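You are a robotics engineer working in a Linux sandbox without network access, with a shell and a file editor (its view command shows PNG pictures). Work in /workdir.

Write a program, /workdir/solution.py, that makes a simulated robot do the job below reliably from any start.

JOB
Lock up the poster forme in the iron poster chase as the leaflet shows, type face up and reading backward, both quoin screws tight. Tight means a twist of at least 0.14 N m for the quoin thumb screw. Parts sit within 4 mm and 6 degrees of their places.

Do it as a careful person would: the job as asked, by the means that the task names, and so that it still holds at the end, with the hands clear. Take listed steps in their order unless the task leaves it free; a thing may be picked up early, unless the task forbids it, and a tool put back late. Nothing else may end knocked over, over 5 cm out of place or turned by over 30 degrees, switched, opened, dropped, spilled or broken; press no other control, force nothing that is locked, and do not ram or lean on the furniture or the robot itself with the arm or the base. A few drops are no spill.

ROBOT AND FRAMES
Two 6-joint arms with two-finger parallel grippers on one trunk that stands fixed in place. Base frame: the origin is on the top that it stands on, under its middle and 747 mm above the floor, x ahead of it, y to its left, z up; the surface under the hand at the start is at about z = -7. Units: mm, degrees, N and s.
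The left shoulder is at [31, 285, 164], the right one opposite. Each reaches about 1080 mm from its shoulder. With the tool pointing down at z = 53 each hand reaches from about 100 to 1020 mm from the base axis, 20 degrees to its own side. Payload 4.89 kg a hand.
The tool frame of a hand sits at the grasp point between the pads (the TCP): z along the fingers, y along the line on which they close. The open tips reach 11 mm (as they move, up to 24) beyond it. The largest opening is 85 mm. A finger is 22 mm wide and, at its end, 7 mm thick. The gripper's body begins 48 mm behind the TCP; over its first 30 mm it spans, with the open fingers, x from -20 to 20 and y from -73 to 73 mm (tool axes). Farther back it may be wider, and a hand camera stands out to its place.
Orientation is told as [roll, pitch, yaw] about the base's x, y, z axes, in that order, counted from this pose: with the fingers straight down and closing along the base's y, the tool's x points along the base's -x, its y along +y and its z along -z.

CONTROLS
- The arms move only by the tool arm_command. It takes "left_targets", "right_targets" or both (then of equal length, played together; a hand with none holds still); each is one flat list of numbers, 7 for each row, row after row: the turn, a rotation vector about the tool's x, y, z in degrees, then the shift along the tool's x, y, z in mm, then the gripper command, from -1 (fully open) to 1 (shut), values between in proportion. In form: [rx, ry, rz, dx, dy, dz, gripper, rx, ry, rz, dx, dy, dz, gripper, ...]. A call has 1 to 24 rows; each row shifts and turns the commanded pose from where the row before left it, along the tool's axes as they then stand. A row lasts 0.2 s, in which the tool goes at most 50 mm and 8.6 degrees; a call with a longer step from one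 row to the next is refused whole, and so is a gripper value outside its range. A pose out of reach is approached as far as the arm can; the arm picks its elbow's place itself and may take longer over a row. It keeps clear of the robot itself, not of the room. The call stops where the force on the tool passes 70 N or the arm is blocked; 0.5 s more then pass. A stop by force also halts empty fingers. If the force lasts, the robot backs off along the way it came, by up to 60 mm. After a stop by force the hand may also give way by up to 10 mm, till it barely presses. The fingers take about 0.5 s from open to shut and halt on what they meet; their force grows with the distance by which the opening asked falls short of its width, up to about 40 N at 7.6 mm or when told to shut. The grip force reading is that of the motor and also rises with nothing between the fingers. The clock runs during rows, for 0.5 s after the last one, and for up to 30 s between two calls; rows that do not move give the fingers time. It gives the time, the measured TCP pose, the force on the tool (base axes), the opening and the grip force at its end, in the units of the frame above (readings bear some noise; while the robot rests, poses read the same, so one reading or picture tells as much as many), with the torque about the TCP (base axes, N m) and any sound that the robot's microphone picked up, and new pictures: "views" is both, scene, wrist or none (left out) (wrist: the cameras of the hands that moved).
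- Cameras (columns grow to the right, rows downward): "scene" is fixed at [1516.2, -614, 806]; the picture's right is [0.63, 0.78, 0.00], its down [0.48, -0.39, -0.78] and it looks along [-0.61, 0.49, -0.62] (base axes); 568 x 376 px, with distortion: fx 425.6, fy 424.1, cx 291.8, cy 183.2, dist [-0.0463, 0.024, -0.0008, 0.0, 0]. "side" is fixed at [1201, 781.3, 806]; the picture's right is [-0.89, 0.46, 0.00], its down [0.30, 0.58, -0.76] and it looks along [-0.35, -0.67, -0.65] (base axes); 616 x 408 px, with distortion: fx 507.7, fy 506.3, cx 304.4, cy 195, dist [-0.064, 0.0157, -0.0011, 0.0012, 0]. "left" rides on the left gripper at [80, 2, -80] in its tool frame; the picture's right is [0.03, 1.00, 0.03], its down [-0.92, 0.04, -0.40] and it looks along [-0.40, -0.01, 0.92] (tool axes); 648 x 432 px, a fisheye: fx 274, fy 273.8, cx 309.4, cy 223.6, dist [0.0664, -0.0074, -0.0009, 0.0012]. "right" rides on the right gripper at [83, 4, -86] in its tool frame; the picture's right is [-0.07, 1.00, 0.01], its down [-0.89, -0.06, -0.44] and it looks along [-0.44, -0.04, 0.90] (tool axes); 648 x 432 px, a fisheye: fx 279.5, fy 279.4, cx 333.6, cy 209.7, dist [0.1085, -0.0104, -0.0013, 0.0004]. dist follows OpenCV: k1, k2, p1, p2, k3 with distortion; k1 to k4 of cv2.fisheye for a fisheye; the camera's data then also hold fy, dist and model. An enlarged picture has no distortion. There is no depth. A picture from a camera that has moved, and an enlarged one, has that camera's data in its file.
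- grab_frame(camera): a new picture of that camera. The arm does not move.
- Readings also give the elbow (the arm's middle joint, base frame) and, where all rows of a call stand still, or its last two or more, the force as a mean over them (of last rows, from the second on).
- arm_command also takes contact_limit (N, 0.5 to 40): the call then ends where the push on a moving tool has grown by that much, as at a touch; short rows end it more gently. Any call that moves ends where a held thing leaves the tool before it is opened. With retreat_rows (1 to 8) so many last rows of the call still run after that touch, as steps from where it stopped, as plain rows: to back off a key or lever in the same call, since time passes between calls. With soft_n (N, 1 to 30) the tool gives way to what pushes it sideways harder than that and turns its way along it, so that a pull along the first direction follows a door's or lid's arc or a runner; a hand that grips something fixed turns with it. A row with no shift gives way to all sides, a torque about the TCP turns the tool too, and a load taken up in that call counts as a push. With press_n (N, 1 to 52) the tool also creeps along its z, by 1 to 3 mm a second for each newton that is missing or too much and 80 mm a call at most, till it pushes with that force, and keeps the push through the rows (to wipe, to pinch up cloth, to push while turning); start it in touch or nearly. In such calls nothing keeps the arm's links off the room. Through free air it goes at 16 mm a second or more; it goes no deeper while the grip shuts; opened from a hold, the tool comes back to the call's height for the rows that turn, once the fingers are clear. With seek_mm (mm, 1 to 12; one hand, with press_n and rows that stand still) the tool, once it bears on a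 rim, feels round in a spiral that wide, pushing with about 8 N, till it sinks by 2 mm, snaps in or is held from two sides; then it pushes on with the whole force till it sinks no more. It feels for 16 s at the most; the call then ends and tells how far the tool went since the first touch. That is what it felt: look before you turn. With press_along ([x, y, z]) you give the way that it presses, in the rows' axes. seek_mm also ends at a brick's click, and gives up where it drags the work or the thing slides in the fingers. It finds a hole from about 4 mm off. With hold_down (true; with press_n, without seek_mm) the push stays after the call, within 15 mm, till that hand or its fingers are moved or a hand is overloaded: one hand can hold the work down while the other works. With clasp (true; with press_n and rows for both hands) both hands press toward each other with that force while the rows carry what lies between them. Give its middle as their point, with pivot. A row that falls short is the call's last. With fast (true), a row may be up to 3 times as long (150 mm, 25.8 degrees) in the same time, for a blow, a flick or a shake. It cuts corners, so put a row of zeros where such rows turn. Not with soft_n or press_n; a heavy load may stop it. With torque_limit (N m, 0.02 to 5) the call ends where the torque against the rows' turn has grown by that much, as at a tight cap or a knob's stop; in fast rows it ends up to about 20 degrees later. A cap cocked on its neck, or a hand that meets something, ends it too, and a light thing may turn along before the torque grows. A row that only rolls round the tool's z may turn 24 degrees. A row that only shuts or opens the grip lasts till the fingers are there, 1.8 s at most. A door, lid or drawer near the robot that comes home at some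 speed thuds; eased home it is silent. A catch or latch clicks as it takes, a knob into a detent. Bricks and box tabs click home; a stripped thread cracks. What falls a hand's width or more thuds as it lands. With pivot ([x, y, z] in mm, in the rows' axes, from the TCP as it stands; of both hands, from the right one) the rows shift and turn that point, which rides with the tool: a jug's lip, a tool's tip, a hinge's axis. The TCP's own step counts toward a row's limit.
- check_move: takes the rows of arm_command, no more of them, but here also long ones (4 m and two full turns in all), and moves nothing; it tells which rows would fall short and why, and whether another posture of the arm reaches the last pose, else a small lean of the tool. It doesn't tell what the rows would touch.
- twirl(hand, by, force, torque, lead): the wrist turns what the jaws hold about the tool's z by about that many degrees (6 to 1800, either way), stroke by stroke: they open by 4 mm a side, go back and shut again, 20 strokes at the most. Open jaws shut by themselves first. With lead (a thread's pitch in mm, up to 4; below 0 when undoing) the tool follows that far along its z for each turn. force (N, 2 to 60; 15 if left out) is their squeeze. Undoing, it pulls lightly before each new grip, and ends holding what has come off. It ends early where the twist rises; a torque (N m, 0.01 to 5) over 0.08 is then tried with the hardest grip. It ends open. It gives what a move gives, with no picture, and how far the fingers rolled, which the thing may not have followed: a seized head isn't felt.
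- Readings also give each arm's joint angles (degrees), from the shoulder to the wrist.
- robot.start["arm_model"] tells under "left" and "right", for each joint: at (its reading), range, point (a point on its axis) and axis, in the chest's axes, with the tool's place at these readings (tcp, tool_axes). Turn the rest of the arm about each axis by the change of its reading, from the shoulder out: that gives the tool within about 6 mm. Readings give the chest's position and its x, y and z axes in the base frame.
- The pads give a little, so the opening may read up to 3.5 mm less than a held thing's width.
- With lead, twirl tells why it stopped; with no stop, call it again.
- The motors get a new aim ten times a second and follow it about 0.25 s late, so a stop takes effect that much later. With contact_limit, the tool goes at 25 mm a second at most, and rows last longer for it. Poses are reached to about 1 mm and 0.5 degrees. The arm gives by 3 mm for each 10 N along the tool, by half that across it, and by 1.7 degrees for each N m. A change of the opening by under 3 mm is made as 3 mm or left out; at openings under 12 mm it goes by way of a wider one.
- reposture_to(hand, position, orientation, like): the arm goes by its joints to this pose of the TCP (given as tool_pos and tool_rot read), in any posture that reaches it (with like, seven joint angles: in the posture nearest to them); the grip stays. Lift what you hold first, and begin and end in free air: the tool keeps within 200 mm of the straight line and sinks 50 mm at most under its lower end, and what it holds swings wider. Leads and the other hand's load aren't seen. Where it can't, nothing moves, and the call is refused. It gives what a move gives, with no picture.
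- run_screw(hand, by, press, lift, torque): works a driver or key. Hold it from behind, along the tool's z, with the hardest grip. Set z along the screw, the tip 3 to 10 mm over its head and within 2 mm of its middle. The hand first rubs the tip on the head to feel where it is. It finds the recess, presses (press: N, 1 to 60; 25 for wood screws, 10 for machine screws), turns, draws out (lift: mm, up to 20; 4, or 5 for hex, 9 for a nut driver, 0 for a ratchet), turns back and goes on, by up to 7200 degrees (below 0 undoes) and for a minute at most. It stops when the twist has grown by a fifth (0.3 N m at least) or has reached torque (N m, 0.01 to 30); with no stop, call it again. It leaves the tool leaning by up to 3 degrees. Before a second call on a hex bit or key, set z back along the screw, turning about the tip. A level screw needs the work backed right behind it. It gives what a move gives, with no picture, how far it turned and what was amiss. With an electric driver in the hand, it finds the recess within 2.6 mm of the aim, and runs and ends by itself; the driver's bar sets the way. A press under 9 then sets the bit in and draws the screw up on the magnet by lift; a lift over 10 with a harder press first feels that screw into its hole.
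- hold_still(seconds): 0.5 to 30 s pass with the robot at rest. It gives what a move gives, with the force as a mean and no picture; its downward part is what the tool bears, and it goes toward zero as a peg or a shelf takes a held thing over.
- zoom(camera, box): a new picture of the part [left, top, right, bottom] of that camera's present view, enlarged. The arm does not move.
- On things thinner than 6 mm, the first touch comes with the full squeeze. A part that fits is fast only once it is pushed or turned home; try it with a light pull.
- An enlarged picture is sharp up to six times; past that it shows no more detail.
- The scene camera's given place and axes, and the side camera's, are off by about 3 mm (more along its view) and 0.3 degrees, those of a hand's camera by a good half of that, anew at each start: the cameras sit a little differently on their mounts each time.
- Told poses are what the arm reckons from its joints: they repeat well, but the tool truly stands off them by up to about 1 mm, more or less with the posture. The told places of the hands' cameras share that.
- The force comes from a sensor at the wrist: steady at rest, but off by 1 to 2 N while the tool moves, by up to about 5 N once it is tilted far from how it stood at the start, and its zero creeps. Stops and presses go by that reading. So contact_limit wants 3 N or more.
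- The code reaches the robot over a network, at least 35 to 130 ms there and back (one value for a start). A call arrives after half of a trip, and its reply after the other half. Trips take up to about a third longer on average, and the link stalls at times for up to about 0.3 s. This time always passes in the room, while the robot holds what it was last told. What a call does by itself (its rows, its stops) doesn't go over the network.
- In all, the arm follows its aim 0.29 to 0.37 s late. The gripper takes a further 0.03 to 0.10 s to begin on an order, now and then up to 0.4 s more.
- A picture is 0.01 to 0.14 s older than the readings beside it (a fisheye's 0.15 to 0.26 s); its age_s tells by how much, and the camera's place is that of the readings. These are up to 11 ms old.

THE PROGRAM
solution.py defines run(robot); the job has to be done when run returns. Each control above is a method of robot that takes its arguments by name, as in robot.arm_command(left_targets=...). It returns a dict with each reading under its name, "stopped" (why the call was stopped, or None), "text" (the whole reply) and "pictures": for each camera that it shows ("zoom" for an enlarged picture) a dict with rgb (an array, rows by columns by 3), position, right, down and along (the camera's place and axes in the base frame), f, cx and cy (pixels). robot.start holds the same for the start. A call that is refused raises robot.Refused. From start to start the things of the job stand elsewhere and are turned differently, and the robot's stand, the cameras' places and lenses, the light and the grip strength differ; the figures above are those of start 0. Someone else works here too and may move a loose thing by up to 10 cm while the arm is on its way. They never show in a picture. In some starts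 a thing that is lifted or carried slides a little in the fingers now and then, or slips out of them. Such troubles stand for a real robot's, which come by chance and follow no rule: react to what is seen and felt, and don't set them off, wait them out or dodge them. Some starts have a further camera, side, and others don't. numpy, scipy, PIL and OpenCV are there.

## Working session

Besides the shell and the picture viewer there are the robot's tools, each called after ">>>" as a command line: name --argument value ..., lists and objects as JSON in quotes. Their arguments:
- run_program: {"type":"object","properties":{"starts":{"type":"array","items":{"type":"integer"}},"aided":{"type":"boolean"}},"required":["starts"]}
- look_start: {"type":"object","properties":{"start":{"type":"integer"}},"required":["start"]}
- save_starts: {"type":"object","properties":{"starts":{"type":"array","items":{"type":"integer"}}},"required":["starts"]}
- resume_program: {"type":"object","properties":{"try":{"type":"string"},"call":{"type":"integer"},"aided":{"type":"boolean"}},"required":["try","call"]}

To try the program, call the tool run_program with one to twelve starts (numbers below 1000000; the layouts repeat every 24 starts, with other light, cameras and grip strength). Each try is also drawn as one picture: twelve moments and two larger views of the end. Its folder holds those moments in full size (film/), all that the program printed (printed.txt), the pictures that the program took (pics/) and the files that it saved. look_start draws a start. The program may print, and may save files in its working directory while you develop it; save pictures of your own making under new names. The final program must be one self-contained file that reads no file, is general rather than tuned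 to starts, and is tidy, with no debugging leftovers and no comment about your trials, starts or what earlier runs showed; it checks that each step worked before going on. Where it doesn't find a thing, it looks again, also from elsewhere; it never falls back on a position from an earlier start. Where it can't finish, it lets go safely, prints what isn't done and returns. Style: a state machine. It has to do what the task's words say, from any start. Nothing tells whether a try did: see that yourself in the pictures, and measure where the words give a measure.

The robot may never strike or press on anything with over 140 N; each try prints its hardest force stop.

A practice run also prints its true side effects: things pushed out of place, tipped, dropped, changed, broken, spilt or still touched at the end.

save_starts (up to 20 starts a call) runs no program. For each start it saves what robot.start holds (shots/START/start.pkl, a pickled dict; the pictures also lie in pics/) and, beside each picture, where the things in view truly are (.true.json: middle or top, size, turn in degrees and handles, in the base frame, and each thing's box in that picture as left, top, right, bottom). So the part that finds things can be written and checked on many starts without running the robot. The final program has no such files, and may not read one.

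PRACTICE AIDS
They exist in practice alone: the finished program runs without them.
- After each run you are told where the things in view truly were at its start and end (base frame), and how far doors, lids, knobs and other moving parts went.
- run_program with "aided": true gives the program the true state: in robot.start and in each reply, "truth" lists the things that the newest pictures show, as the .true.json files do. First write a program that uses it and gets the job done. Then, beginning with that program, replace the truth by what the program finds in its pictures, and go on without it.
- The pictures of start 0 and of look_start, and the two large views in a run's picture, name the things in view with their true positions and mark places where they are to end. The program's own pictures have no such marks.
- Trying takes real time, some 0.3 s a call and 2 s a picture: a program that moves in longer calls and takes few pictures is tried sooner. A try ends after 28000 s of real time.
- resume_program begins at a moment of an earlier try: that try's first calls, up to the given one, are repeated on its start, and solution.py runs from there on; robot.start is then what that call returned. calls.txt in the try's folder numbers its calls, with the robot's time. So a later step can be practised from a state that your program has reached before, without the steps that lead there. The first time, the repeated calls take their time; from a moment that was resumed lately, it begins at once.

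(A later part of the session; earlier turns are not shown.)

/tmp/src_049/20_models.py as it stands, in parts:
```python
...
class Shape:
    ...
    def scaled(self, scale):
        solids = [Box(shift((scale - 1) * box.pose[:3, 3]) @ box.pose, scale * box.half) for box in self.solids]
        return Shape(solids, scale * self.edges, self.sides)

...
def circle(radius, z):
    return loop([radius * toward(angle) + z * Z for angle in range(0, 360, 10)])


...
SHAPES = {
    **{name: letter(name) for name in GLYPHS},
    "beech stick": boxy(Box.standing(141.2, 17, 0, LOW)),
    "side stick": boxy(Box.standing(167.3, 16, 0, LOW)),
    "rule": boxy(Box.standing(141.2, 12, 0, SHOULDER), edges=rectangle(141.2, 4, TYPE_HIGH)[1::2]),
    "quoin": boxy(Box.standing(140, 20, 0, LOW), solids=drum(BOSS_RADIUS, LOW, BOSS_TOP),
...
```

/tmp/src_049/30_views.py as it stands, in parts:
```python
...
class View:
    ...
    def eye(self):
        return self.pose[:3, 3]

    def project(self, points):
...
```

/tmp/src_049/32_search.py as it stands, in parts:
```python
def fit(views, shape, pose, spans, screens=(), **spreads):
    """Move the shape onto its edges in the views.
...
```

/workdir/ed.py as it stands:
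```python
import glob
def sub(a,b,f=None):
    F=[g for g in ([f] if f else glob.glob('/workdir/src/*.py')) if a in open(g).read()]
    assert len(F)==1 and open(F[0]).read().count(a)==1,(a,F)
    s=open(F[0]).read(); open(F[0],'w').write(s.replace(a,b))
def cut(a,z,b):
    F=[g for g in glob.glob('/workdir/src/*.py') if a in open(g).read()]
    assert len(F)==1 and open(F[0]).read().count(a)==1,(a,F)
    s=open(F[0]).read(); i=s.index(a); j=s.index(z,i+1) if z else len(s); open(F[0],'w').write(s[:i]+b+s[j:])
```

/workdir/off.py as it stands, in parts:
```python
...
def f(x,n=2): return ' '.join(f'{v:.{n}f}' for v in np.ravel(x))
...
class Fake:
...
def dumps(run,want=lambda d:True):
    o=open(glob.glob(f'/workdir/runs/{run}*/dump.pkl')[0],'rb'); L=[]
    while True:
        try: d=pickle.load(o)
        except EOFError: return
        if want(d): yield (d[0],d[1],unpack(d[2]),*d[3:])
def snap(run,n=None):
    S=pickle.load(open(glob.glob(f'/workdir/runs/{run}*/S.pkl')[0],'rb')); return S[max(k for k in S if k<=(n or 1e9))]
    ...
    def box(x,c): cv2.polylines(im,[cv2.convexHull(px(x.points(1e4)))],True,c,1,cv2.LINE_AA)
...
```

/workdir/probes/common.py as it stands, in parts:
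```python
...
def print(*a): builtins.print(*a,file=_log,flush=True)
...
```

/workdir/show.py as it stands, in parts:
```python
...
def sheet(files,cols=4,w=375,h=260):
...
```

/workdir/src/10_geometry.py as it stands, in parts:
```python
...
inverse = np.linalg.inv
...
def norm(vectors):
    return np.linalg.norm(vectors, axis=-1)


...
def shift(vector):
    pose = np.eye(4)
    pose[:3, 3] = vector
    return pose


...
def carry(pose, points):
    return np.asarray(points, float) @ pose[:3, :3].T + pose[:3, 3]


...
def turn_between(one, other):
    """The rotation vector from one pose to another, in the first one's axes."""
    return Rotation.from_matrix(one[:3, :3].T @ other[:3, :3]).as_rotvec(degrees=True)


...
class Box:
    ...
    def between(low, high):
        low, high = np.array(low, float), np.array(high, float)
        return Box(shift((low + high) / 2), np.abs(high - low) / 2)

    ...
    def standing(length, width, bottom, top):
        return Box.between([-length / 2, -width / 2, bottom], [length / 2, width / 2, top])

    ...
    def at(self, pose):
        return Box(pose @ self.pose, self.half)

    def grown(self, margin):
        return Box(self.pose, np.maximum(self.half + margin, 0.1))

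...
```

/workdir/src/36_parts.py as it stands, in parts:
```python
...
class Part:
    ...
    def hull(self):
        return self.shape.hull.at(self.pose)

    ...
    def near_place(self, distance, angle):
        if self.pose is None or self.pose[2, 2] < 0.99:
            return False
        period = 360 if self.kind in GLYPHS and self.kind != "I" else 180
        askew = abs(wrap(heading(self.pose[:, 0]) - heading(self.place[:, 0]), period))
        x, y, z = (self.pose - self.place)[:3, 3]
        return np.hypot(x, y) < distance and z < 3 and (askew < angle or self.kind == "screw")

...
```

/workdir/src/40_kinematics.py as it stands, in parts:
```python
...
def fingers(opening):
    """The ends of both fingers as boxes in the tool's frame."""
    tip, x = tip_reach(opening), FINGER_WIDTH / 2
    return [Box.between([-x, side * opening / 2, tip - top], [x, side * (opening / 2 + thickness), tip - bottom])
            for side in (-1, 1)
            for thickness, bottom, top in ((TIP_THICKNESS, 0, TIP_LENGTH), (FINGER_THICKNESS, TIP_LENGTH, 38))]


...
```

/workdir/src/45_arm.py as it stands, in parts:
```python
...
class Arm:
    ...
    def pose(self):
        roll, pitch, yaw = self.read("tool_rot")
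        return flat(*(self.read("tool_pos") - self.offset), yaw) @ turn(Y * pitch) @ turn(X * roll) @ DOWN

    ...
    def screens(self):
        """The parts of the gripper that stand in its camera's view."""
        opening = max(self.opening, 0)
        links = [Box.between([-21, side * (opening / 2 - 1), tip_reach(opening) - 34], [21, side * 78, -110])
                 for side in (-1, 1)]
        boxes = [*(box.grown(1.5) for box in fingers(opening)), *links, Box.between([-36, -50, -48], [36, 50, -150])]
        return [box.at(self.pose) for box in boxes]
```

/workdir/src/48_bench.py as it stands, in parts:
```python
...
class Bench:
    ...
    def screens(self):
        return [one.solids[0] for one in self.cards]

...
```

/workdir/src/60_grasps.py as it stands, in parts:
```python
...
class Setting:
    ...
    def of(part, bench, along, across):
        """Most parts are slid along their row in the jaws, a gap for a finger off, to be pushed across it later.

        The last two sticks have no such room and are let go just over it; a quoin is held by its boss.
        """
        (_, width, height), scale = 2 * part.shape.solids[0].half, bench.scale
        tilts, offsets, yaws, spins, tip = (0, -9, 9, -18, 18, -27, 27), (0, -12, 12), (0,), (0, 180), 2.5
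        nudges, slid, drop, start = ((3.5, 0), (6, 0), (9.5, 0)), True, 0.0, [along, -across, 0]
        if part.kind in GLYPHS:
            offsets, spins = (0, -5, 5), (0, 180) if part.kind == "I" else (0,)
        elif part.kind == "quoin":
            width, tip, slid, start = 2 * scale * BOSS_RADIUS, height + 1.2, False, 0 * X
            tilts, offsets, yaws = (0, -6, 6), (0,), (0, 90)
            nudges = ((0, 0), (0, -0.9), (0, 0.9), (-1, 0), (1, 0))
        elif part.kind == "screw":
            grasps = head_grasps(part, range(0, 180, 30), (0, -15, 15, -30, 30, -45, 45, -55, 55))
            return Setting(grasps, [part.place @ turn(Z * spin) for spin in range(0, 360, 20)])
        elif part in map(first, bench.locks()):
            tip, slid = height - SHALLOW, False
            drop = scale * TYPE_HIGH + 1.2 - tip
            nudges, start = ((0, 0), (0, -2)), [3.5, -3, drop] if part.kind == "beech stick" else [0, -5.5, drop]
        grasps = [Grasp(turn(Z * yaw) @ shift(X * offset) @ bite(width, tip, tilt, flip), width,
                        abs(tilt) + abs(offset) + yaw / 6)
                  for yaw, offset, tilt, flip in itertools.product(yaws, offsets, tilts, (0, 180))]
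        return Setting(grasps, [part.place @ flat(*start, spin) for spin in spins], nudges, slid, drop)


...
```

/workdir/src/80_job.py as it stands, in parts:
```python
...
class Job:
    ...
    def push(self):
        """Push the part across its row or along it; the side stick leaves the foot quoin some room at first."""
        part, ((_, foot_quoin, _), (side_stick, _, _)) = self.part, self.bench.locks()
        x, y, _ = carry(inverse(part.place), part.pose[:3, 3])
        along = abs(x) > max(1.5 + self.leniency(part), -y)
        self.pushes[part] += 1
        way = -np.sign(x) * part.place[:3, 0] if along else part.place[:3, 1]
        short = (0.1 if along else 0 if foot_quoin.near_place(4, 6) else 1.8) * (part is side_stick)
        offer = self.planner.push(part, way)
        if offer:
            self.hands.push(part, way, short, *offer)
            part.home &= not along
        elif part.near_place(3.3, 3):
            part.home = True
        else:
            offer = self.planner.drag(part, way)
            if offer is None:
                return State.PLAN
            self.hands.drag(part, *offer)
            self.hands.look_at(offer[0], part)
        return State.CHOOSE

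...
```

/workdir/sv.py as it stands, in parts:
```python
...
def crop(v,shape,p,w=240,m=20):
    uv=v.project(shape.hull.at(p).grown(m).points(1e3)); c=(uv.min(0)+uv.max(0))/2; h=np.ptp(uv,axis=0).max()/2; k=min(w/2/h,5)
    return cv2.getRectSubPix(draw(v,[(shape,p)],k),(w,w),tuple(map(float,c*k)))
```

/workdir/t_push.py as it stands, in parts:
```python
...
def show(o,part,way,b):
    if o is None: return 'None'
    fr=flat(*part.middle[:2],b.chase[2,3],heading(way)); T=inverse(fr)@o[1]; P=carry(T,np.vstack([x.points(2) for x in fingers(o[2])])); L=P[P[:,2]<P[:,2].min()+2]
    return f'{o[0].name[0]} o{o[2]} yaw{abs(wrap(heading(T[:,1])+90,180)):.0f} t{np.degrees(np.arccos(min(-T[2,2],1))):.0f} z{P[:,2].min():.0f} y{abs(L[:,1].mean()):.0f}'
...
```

```bash
cd /workdir; export OMP_NUM_THREADS=1 OPENBLAS_NUM_THREADS=1; sed -n 60,113p src/30_views.py; cat > t.py <<'EOF'
from sv import *
from multiprocessing import Pool
cv2.setNumThreads(1)
def refit(v,shape,P):
    tries=[]
    for play,bonus in ((1,.08),(3,0),(7,0)):
        m=P
        for spans in (dict(x=play,z=.8*play),dict(x=.7,y=.7,ry=1,rx=1,rz=1.5)): m,_,s=fit([v],shape,m,spans)
        tries.append((s+bonus,m))
    s,m=max(tries,key=first); d=inverse(P)@m; return [*d[:3,3],*turn_between(np.eye(4),d),s],m
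def one(run):
    sc=snap(run)['scale']; out=[]; lastn=-99; ims=[]
    for d in dumps(run,lambda d:d[3]=='quoin'):
        if d[0]=='see': lastn=d[1]; H=None; continue
        if d[1]-lastn<12 and H is None: H=d[5]; k=0
        if H is None or k>1: continue
        k+=1; v=d[2]; shape=SHAPES['quoin'].scaled(sc).at(H)
        if norm(shape.hull.pose[:3,3])>22: continue
        a,_=refit(v,shape,d[4]); i=next(i for i,b in enumerate(v.screens) if np.allclose(b.half,[36,50,51])); T=v.screens[i].pose@shift(Z*99)
        v.screens[i:i+1]=[Box.between([-22,-50,-47],[22,50,-150]).at(T),Box.between([-36,-50,-66],[36,50,-150]).at(T)]
        b,m=refit(v,shape,d[4]); out.append((run,d[1],a,b,crop(v,shape,m,300,5)))
    return out
R=[os.path.basename(g) for g in sorted(glob.glob('runs/04[689]*')+glob.glob('runs/050*'))]
with Pool(2) as P: O=sum(P.map(one,R,1),[])
A=np.array([o[2] for o in O]); B=np.array([o[3] for o in O]); print(len(O))
for M in (A,B): print(f(M.mean(0)),'|',f(M.std(0)),'|',f(np.percentile(np.abs(M),90,axis=0)))
W=sorted(O,key=lambda o:-abs(o[2][4]))[:10]
for o in W: print(o[0],o[1],f(o[2],1),'|',f(o[3],1))
show.sheet([o[4] for o in W],5,300,300)
EOF
python t.py
```

```text
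    colour = np.log(sum(view.colours(lines + k * along) for k in (-1, 0, 1)) / 3 + 40)
    change = colour[:, 4:] - colour[:, :-4]
    strength = norm(change - 0.8 * cv2.blur(change, (21, 1)))
    peak = cv2.dilate(strength, np.ones((1, 5), np.uint8)) + 1e-6
    return (strength / peak) ** 2 * peak ** 2 / (peak ** 2 + 0.08 ** 2) * (strength < 1.3 * norm(change))


def align(views, trace, tangents, spans, spreads=(), coarse=1.0):
    """Find the numbers for which the points `trace(numbers)` lie on the edges of the views.

    The first numbers are searched within their `spans`; further ones are only
    refined, from `coarse` pixels off, and held back by their `spreads`.
    Returns the numbers and each point's support.
    """
    scales = np.array([*spans, *spreads], float)
    numbers = np.zeros(len(scales))

    def pixels_at(values):
        return [view.project(points) for view, points in zip(views, trace(values))]

    pixels = pixels_at(numbers)
    normals = [unit(view.project(points + 0.1 * along) - here)[:, ::-1] * [1, -1]
               for view, points, along, here in zip(views, trace(numbers), tangents, pixels)]
    slopes = np.column_stack([
        ((np.vstack(pixels_at(step)) - np.vstack(pixels)) * np.vstack(normals)).sum(1) / step.sum()
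        for step in np.diag(scales / 100)])
    travel = np.abs(slopes[:, :len(spans)]) * spans
    reach = int(min(travel.sum(1).max(), 90) + 6 + 2 * coarse)
    profiles = np.vstack([edge_profiles(view, here, normal, reach)
                          for view, here, normal in zip(views, pixels, normals) if len(here)])
    offsets = np.arange(-2 * reach, 2 * reach + 1) / 2

    def read(table, moved):
        columns = np.clip(np.rint(2 * (moved + reach)), 0, 4 * reach).astype(np.int32)
        return table.ravel()[columns + np.arange(len(table), dtype=np.int32) * table.shape[1]]

    if len(spans):
        counts = np.clip(np.ceil(travel.max(0) / 1.5), 1, 10).astype(int)
        coarse = max(coarse, 0.5 * (travel.max(0) / counts).max())
        trials = lattice(*[np.linspace(-s, s, 2 * n + 1) for s, n in zip(spans, counts)])
        trials = trials.reshape(-1, len(spans)).astype(np.float32)
        widened = cv2.dilate(profiles, np.ones((1, 2 * int(1.5 * coarse) + 1), np.uint8))
        widened = cv2.GaussianBlur(widened, (0, 1), coarse)
        some = slice(None, None, max(1, len(profiles) // 150))
        moved = trials @ slopes[some, :len(spans)].T.astype(np.float32)
        numbers[:len(spans)] = trials[read(widened[some], moved).sum(1).argmax()]
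    for blur in np.geomspace(coarse, 0.7, 14):
        pull = profiles * np.exp(-0.5 * ((offsets - (slopes @ numbers)[:, None]) / blur) ** 2)
        mass = pull.sum(1) + 1e-9
        weighted = slopes.T * (mass / (mass + 1))
        numbers = np.linalg.solve(weighted @ slopes + np.diag(1 / scales ** 2), weighted @ (pull @ offsets / mass))
    return numbers, read(cv2.dilate(profiles, np.ones((1, 3), np.uint8)), slopes @ numbers)

multiprocessing.pool.RemoteTraceback: 
"""
Traceback (most recent call last):
  File "/workdir/t.py", line 12, in one
    sc=snap(run)['scale']; out=[]; lastn=-99; ims=[]
       ~~~~^^^^^
  File "/workdir/off.py", line 44, in snap
    S=pickle.load(open(glob.glob(f'/workdir/runs/{run}*/S.pkl')[0],'rb')); return S[max(k for k in S if k<=(n or 1e9))]
                       ~~~~~~~~~~~~~~~~~~~~~~~~~~~~~~~~~~~~~~~~^^^
IndexError: list index out of range
"""

The above exception was the direct cause of the following exception:

Traceback (most recent call last):
  File "/workdir/t.py", line 24, in <module>
    with Pool(2) as P: O=sum(P.map(one,R,1),[])
                             ~~~~~^^^^^^^^^
IndexError: list index out of range
```

View /workdir/v/a.png

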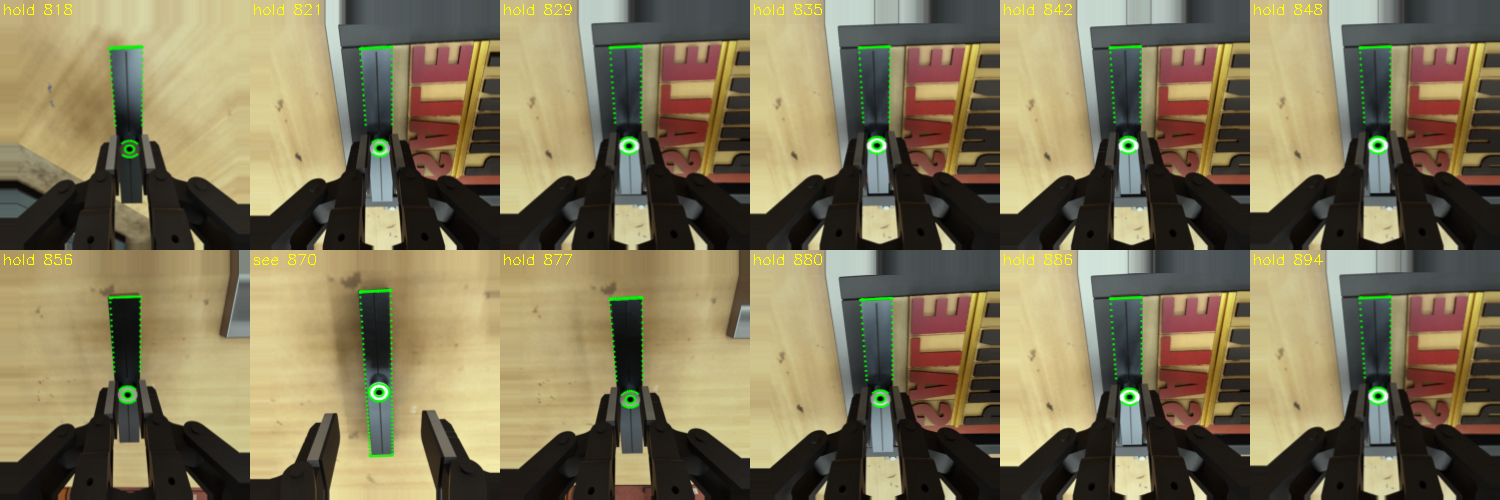

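```bash
cd /workdir; export OMP_NUM_THREADS=1 OPENBLAS_NUM_THREADS=1; sed -i "s/glob.glob('runs\/050\*'))\]/glob.glob('runs\/050*')) if os.path.exists(g+'\/S.pkl')]/" t.py; python t.py
```

```text
160
0.10 0.07 -0.33 0.01 -0.20 -0.00 0.91 | 0.40 0.49 0.48 0.33 0.55 0.16 0.05 | 0.67 0.86 0.83 0.55 0.90 0.26 0.97
0.02 0.08 -0.21 0.06 0.06 0.00 0.91 | 0.41 0.49 0.49 0.26 0.29 0.16 0.05 | 0.67 0.86 0.75 0.42 0.49 0.25 0.97
050_start316 880 -0.2 -0.3 -0.5 0.1 -2.4 0.3 0.9 | -0.3 -0.1 -0.3 0.1 0.1 0.2 0.7
050_start316 821 -0.1 0.2 -0.8 -0.9 -2.4 0.2 0.8 | -0.3 0.3 -0.5 0.3 0.2 0.2 0.8
048_start290 787 0.1 0.6 -0.5 0.4 -1.8 -0.1 1.0 | -0.4 0.6 0.3 0.2 -0.1 -0.0 0.8
050_start316 942 0.4 0.3 -0.4 0.0 -1.7 0.0 0.9 | 0.1 0.3 -0.0 -0.1 0.2 -0.0 0.9
048_start290 690 -0.2 1.1 -0.7 -0.6 -1.6 0.1 0.9 | 1.3 1.1 -2.4 -0.2 0.4 -0.0 0.8
049_start298 683 0.4 -0.3 -0.1 -0.5 -1.5 -0.2 0.9 | 0.3 -0.3 0.1 0.5 0.1 -0.1 0.9
046_start286 943 0.4 0.0 -0.1 -0.0 -1.2 -0.0 0.9 | 0.3 0.0 0.1 0.1 0.1 -0.0 0.9
049_start296 902 0.2 -1.1 -0.5 0.2 -1.1 0.2 0.8 | -0.1 -1.1 -0.3 0.1 0.1 0.2 0.9
050_start316 877 0.3 -0.4 -0.6 -0.2 -1.1 0.2 0.9 | 0.1 -0.4 -0.2 -0.0 0.2 0.1 0.8
048_start302 795 -0.1 -0.0 -0.2 -1.3 1.1 0.0 1.0 | -0.0 0.1 -0.0 0.1 0.3 0.1 0.9
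```

View /workdir/v/a.png

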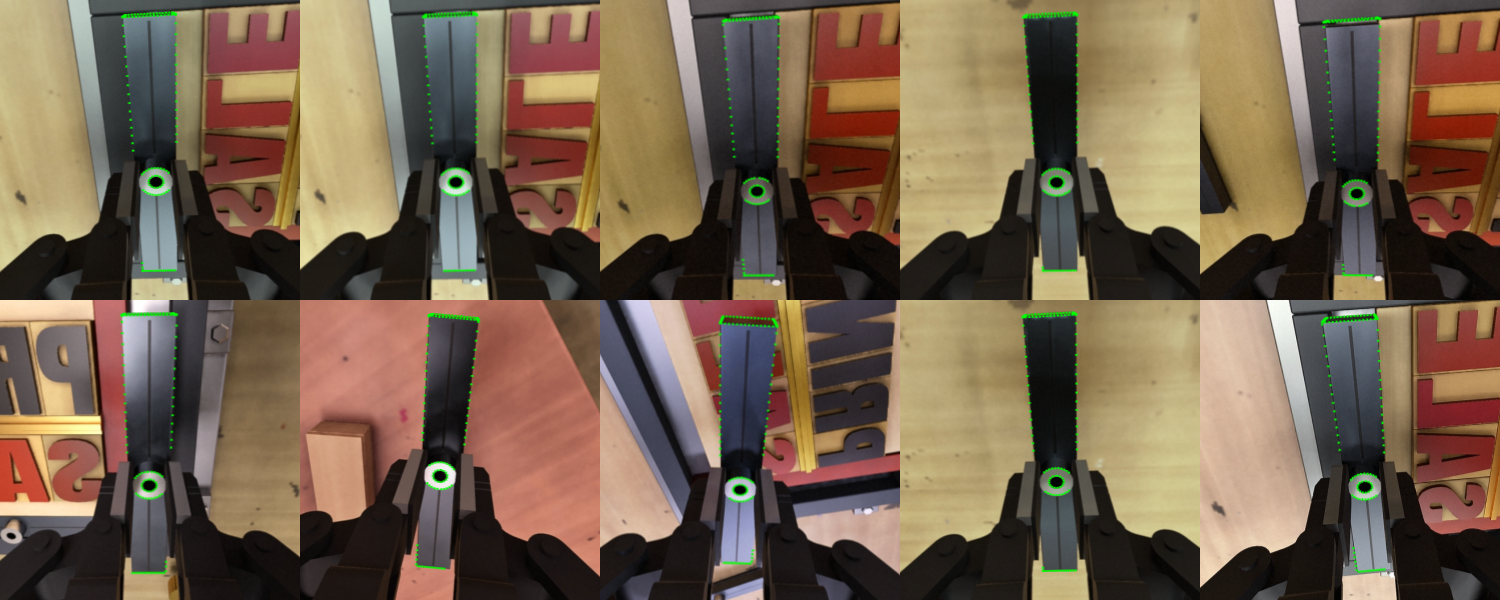

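```bash
cd /workdir; export OMP_NUM_THREADS=1 OPENBLAS_NUM_THREADS=1; cat > e.py <<'EOF'
from ed import *
sub('''        boxes = [*(box.grown(1.5) for box in fingers(opening)), *links, Box.between([-36, -50, -48], [36, 50, -150])]
        return [box.at(self.pose) for box in boxes]
''','''        palm = [Box.standing(44, 100, -150, -47), Box.standing(72, 100, -150, -66)]
        return [box.at(self.pose) for box in (*(finger.grown(1.5) for finger in fingers(opening)), *links, *palm)]
''')
sub("nudges = ((0, 0), (0, -0.9), (0, 0.9), (-1, 0), (1, 0))","nudges = ((0, 0), (-1, 0), (1, 0), (0, -0.9), (0, 0.9), (-2, 0), (2, 0))")
sub("foot_quoin.near_place(4, 6) else 1.8)","foot_quoin.near_place(4, 6) else 2.3)")
EOF
python e.py; cat > t.py <<'EOF'
from sv import *
from multiprocessing import Pool
cv2.setNumThreads(1)
def refit(v,shape,P):
    tries=[]
    for play,bonus in ((1,.08),(3,0),(7,0)):
        m=P; rough=dict(x=play,z=.8*play)
        if norm(shape.hull.pose[:3,3])>22: rough.update(ry=1.3*play)
        for spans in (rough,dict(x=.7,y=.7,ry=1,rx=1,rz=1.5)): m,_,s=fit([v],shape,m,spans)
        tries.append((s+bonus,m))
    s,m=max(tries,key=first); d=inverse(P)@m; return [*d[:3,3],*turn_between(np.eye(4),d),s],m
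def one(run):
    sc=snap(run)['scale']; out=[]; lastn=-99
    for d in dumps(run,lambda d:d[3] in('rule','beech stick','side stick')):
        if d[0]=='see': lastn=d[1]; continue
        if d[1]-lastn>11: continue
        lastn=-99; v=d[2]; shape=SHAPES[d[3]].scaled(sc).at(d[5])
        a,_=refit(v,shape,d[4]); i=next(i for i,b in enumerate(v.screens) if np.allclose(b.half,[36,50,51])); T=v.screens[i].pose@shift(Z*99)
        v.screens[i:i+1]=[Box.between([-22,-50,-47],[22,50,-150]).at(T),Box.between([-36,-50,-66],[36,50,-150]).at(T)]
        b,m=refit(v,shape,d[4]); out.append((run,d[1],a,b,crop(v,shape,m,300,5)))
    return out
R=[os.path.basename(g) for g in sorted(glob.glob('runs/04[89]*')+glob.glob('runs/050*')) if os.path.exists(g+'/S.pkl')]
with Pool(2) as P: O=sum(P.map(one,R,1),[])
A=np.array([o[2] for o in O]); B=np.array([o[3] for o in O]); print(len(O))
for M in (A,B): print(f(M.mean(0)),'|',f(M.std(0)),'|',f(np.percentile(np.abs(M),90,axis=0)))
W=sorted(O,key=lambda o:-np.abs(np.array(o[2])-o[3]).sum())[:6]
for o in W: print(o[0],o[1],f(o[2],1),'|',f(o[3],1))
EOF
python t.py; timeout 500 python t_job.py 0 4 15 23
```

```text
227
-0.01 0.02 0.13 0.02 -0.12 0.05 0.87 | 0.53 0.41 1.02 0.28 0.70 0.29 0.10 | 0.82 0.76 1.54 0.48 0.97 0.33 0.96
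-0.02 0.02 0.08 0.02 -0.09 0.05 0.88 | 0.53 0.43 1.07 0.30 0.61 0.25 0.07 | 0.77 0.76 1.43 0.49 0.83 0.33 0.97
048_start306 319 -0.6 0.5 0.1 -0.1 -2.0 0.4 0.9 | -0.1 0.3 7.3 -0.7 1.0 0.4 0.8
048_start306 762 0.4 0.1 2.9 0.2 1.6 0.3 0.8 | -0.2 0.5 0.2 0.1 0.1 -0.0 1.0
048_start309 458 -0.1 -0.3 0.1 -0.5 -1.6 0.7 0.8 | -0.6 -0.6 0.1 -1.3 1.1 0.3 0.8
048_start290 307 -1.2 0.8 -2.1 0.1 -1.7 -0.0 0.9 | -0.1 1.0 -0.7 -0.2 0.1 -0.0 0.9
048_start290 70 -0.4 0.8 3.0 0.4 0.4 -0.2 0.7 | -0.3 0.7 -0.5 0.3 -0.1 -0.3 0.8
048_start289 534 0.2 -0.1 0.0 0.7 -2.3 -0.1 0.8 | 0.4 -0.1 -0.6 0.3 -0.0 0.1 0.8
4 ok 67 be:r_ N:rb I:r~_ ru:rb (qu16) be:lb be:r (L56)_ si:l~_ qu:l_ sc:l_
15 ok 20 (ru7) ru:l_ si:r~_
0 ok 140 be:lb si:lb si:r_ si:r (I46) (R35) (R45) (R11) (R41) (P93) (P20)_ si:r (P15)_ ru:l_ si:r (P36)_ I:r_ P:lb E:r_ be:l~_ si:r_ qu:l_ sc:l_
23 ok 65 be:rb (P84) P:r_ ru:l_ (si45) si:l (be16) (be7) (sc6)_ qu:l (be29) (be63) (sc87)_ qu:l_
```

```bash
cd /workdir; export OMP_NUM_THREADS=1 OPENBLAS_NUM_THREADS=1; cat > t1.py <<'EOF'
from sv import *
run='048_start306'; sc=snap(run)['scale']; ims=[]
for d in dumps(run,lambda d:d[1]==319):
    v=d[2]; shape=SHAPES[d[3]].scaled(sc).at(d[5]); P=d[4]
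    for k in (0,1):
        for play in (1,3,7):
            m=P; rough=dict(x=play,z=.8*play)
            if norm(shape.hull.pose[:3,3])>22: rough.update(ry=1.3*play)
            for spans in (rough,dict(x=.7,y=.7,ry=1,rx=1,rz=1.5)): m,_,s=fit([v],shape,m,spans)
            e=inverse(P)@m; print(d[3],k,play,f([*e[:3,3],*turn_between(np.eye(4),e),s])); ims.append(crop(v,shape,m,400,5))
        if not k:
            i=next(i for i,b in enumerate(v.screens) if np.allclose(b.half,[36,50,51])); T=v.screens[i].pose@shift(Z*99)
            v.screens[i:i+1]=[Box.between([-22,-50,-47],[22,50,-150]).at(T),Box.between([-36,-50,-66],[36,50,-150]).at(T)]
show.sheet([ims[0],ims[3],ims[5]],3,400,400)
EOF
python t1.py
```

```text
rule 0 1 -0.60 0.52 0.09 -0.15 -2.03 0.38 0.78
rule 0 3 -0.66 0.31 5.51 -1.07 -0.59 0.41 0.71
rule 0 7 -0.16 0.03 8.17 -0.53 1.04 0.68 0.80
rule 1 1 -0.55 0.62 0.58 -0.30 -1.72 0.29 0.74
rule 1 3 -0.66 0.45 5.68 -1.15 -0.51 0.25 0.72
rule 1 7 -0.12 0.27 7.32 -0.71 0.95 0.44 0.83
```

View /workdir/v/a.png

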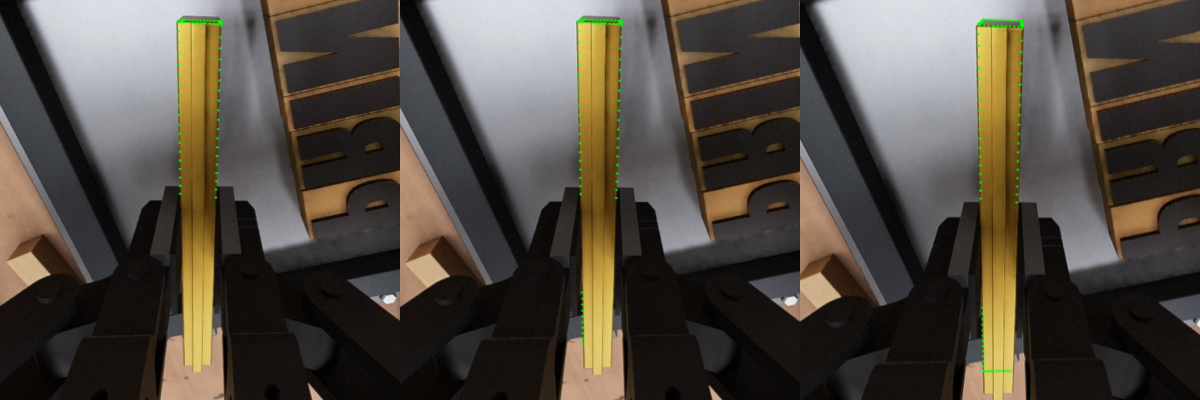

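```bash
cd /workdir; export OMP_NUM_THREADS=1 OPENBLAS_NUM_THREADS=1; cat > t1.py <<'EOF'
from sv import *
ims=[]
for run in ('049_start316','049_start312','049_start296','048_start309','049_start299','049_start295'):
  k=0
  for d in dumps(run,lambda d:d[0]=='hold' and d[3] in('rule','beech stick','side stick') and d[5][0,3]<-35):
    v=d[2]; i=next(i for i,b in enumerate(v.screens) if np.allclose(b.half,[36,50,51])); T=v.screens[i].pose@shift(Z*99)
    im=v.picture['rgb'][...,::-1].copy(); im=np.uint8(255*(im/255)**.6)
    for z,c in ((-47,(0,255,0)),(-52,(255,255,0)),(-57,(0,255,255)),(-62,(0,0,255))):
        for p in v.project(carry(T,[[22,y,z] for y in range(-30,31,3)])): cv2.circle(im,tuple(np.int32(p)),2,c,-1)
    ims.append(im); print(run,d[1],f(carry(inverse(T),v.eye),0)); k+=1
    break
show.sheet(ims,3,500,450)
EOF
python t1.py
```

```text
049_start316 527 78 -3 -84
049_start312 162 82 1 -85
048_start309 458 75 2 -83
049_start299 168 75 -4 -81
049_start295 379 78 3 -82
```

View /workdir/v/a.png

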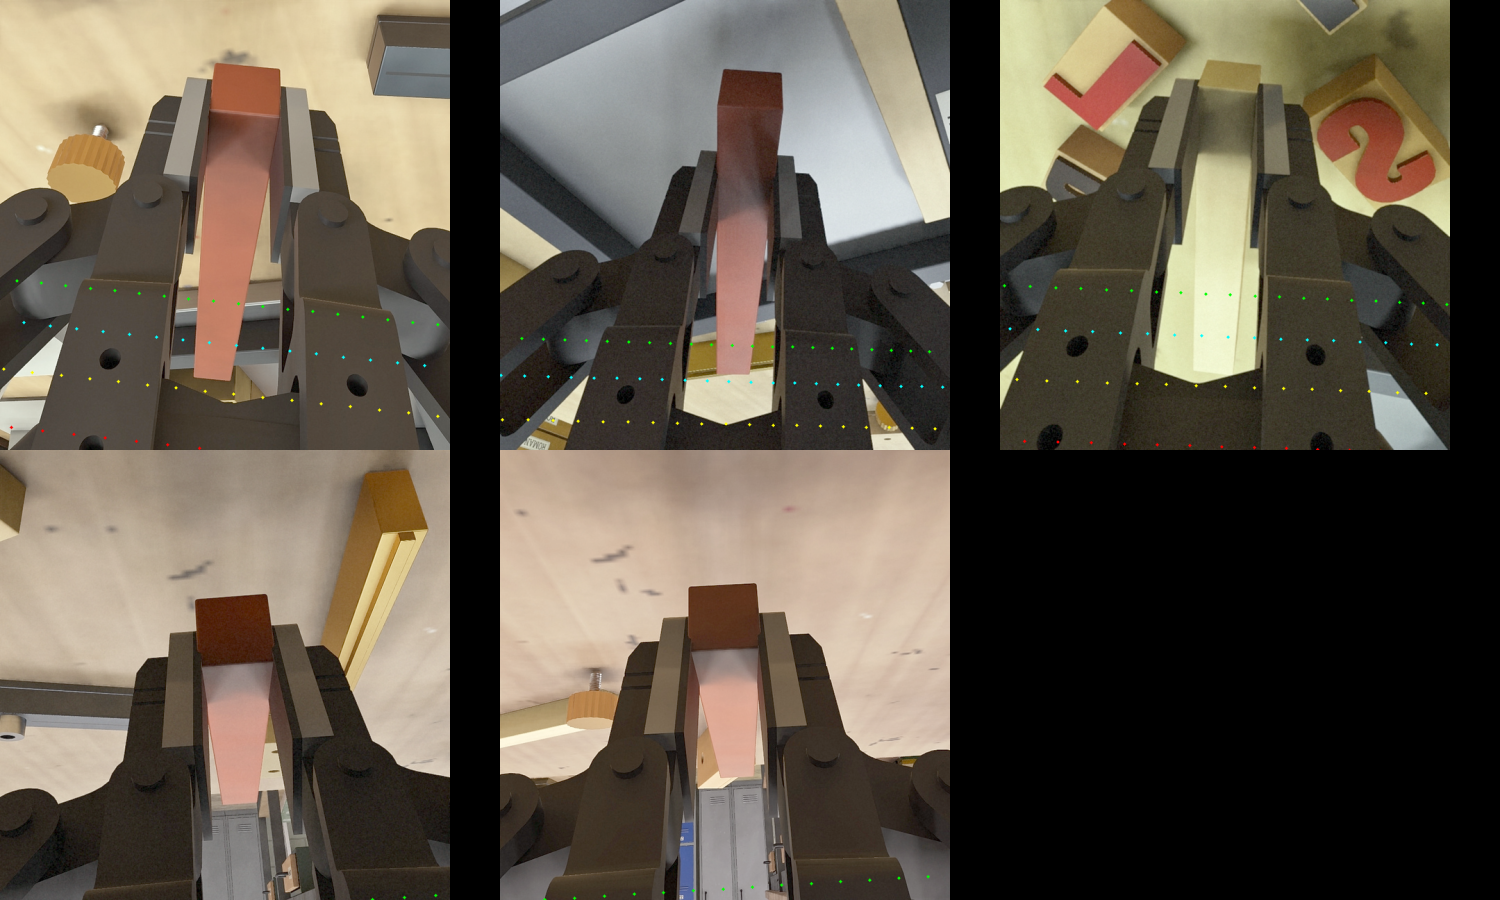

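```bash
cd /workdir && ls && grep -n "palm" src/*.py && wc -l src/*.py && cat ed.py && cat t.py | head -60
```

```text
beside.pkl
build.py
cardlib.py
cards.pkl
cards2.pkl
ch.pkl
col.pkl
dev.py
dv.py
e.py
ed.py
fit2.py
glyph.pkl
kin0.py
lean.pkl
lean3.pkl
lib0.py
mkworlds.py
model_fit.py
mont.py
off.py
parts.pkl
pics
pl.py
plot_layouts.py
poly.pkl
probes
r.sh
refine_glyph.py
runs
sb.sh
shots
show.py
solution.py
src
start0
sv.py
sweeps.pkl
t.py
t1.py
t1.txt
t2.py
t2.txt
t_blk.py
t_cal.py
t_cal2.py
t_col.py
t_draw.py
t_hold.py
t_job.py
t_job.txt
t_l7.py
t_lean.py
t_lean2.py
t_plan.py
t_push.py
t_rake.py
t_reach.py
t_scr.py
t_survey.py
t_sw.py
t_sw2.py
t_sw3.py
t_sw4.py
t_sw5.py
t_top.py
t_tops.py
trace.py
v
worlds.pkl
worlds_old.pkl
src/45_arm.py:135:        palm = [Box.standing(44, 100, -150, -47), Box.standing(72, 100, -150, -66)]
src/45_arm.py:136:        return [box.at(self.pose) for box in (*(finger.grown(1.5) for finger in fingers(opening)), *links, *palm)]
   139 src/10_geometry.py
   146 src/20_models.py
   113 src/30_views.py
   106 src/32_search.py
    99 src/34_fixtures.py
   256 src/36_parts.py
   207 src/40_kinematics.py
   138 src/45_arm.py
   198 src/48_bench.py
   113 src/50_rig.py
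   439 src/60_grasps.py
   207 src/65_raking.py
   253 src/70_skills.py
   421 src/80_job.py
  2835 total
import glob
def sub(a,b,f=None):
    F=[g for g in ([f] if f else glob.glob('/workdir/src/*.py')) if a in open(g).read()]
    assert len(F)==1 and open(F[0]).read().count(a)==1,(a,F)
    s=open(F[0]).read(); open(F[0],'w').write(s.replace(a,b))
def cut(a,z,b):
    F=[g for g in glob.glob('/workdir/src/*.py') if a in open(g).read()]
    assert len(F)==1 and open(F[0]).read().count(a)==1,(a,F)
    s=open(F[0]).read(); i=s.index(a); j=s.index(z,i+1) if z else len(s); open(F[0],'w').write(s[:i]+b+s[j:])
from sv import *
from multiprocessing import Pool
cv2.setNumThreads(1)
def refit(v,shape,P):
    tries=[]
    for play,bonus in ((1,.08),(3,0),(7,0)):
        m=P; rough=dict(x=play,z=.8*play)
        if norm(shape.hull.pose[:3,3])>22: rough.update(ry=1.3*play)
        for spans in (rough,dict(x=.7,y=.7,ry=1,rx=1,rz=1.5)): m,_,s=fit([v],shape,m,spans)
        tries.append((s+bonus,m))
    s,m=max(tries,key=first); d=inverse(P)@m; return [*d[:3,3],*turn_between(np.eye(4),d),s],m
def one(run):
    sc=snap(run)['scale']; out=[]; lastn=-99
    for d in dumps(run,lambda d:d[3] in('rule','beech stick','side stick')):
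        if d[0]=='see': lastn=d[1]; continue
        if d[1]-lastn>11: continue
        lastn=-99; v=d[2]; shape=SHAPES[d[3]].scaled(sc).at(d[5])
        a,_=refit(v,shape,d[4]); i=next(i for i,b in enumerate(v.screens) if np.allclose(b.half,[36,50,51])); T=v.screens[i].pose@shift(Z*99)
        v.screens[i:i+1]=[Box.between([-22,-50,-47],[22,50,-150]).at(T),Box.between([-36,-50,-66],[36,50,-150]).at(T)]
        b,m=refit(v,shape,d[4]); out.append((run,d[1],a,b,crop(v,shape,m,300,5)))
    return out
R=[os.path.basename(g) for g in sorted(glob.glob('runs/04[89]*')+glob.glob('runs/050*')) if os.path.exists(g+'/S.pkl')]
with Pool(2) as P: O=sum(P.map(one,R,1),[])
A=np.array([o[2] for o in O]); B=np.array([o[3] for o in O]); print(len(O))
for M in (A,B): print(f(M.mean(0)),'|',f(M.std(0)),'|',f(np.percentile(np.abs(M),90,axis=0)))
W=sorted(O,key=lambda o:-np.abs(np.array(o[2])-o[3]).sum())[:6]
for o in W: print(o[0],o[1],f(o[2],1),'|',f(o[3],1))
```

```bash
cd /workdir && cat build.py && cat sb.sh && cat r.sh && ls runs | tail -30
```

```text
import glob,sys,pickle,base64
def source(extra=None,state=None):
    s=''.join(open(f).read() for f in sorted(glob.glob('/workdir/src/*.py')))
    if extra=='final': return ''.join(l for l in s.splitlines(True) if not l.rstrip().endswith('#D'))
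    if state:
        f,*n=state.split(':'); d=pickle.load(open(f,'rb')); d=d[int(n[0])] if n else d
        s+='\nCALL=%s'%(n[-1] if n else 0)+'\nSTATE=%r\n'%pickle.dumps({k:v for k,v in d.items() if k not in('wide','overview')})
    return s+('\n'+open('/workdir/probes/common.py').read()+open(extra).read() if extra else '')
if __name__=='__main__': open('/workdir/solution.py','w').write(source(*sys.argv[1:]))
for d in runs/$1*; do echo "== $d"; awk '/^\[/{n=$1} /Setback|!!/{ if ($0 !~ /fingers rolled|first touch/) {s=$0; sub(/^ +/,"",s); sub(/Setback: the /,"",s); sub(/; the commanded.*/,"",s); if (s==p) c++; else {if (c) printf " x%d", c+1; printf "%s%s %s", (p?"\n":""), n, substr(s,1,150); c=0}; p=s}} END{if (c) printf " x%d", c+1; print ""}' $d/log.txt; done
r () 
{ 
    echo "=== $1";
    awk -v a=$2 -v z=$3 '/^\[/{n=substr($1,2)+0} n>=a&&n<=z' runs/$1/log.txt | grep -v "see [A-Z] \|lead\|leant" | cut -c1-120
}
047_start264
047_start273
047_start274
047_start276
047_start279
047_start285
048_start279
048_start288
048_start289
048_start290
048_start292
048_start293
048_start294
048_start297
048_start302
048_start304
048_start306
048_start309
049_start279
049_start295
049_start296
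049_start298
049_start299
049_start300
049_start301
049_start312
049_start313
049_start316
049_start327
050_start316
```

```bash
cd /workdir && sed -i 's/Box.standing(44, 100, -150, -47)/Box.standing(44, 100, -150, -54)/' src/45_arm.py && sed -i 's/-22,-50,-47/-22,-50,-54/' t.py && OMP_NUM_THREADS=1 OPENBLAS_NUM_THREADS=1 timeout 550 python t.py
```

```text
227
-0.01 0.02 0.13 0.02 -0.12 0.05 0.87 | 0.53 0.41 1.02 0.28 0.70 0.29 0.10 | 0.82 0.76 1.54 0.48 0.97 0.33 0.96
-0.02 0.03 -0.13 0.01 -0.08 0.04 0.88 | 0.52 0.44 0.74 0.29 0.48 0.23 0.08 | 0.77 0.78 1.00 0.46 0.55 0.29 0.97
048_start292 90 0.2 0.0 -1.6 0.4 -2.7 0.6 0.8 | -0.3 0.4 0.3 0.4 0.0 0.2 0.8
048_start306 762 0.4 0.1 2.9 0.2 1.6 0.3 0.8 | -0.2 0.5 0.2 0.1 0.1 -0.0 1.0
048_start309 458 -0.1 -0.3 0.1 -0.5 -1.6 0.7 0.8 | -0.2 -0.6 -0.6 -1.6 0.8 0.0 0.8
049_start327 278 0.7 0.1 -4.6 0.1 -0.0 -0.1 0.8 | 0.2 0.2 -0.4 0.1 -0.0 -0.0 0.8
048_start290 307 -1.2 0.8 -2.1 0.1 -1.7 -0.0 0.9 | -0.1 1.0 -0.7 -0.2 0.1 -0.0 0.9
049_start327 300 -0.8 -0.0 0.0 0.9 -2.1 0.6 0.8 | -0.3 0.5 0.4 -0.3 -0.4 0.2 0.8
```

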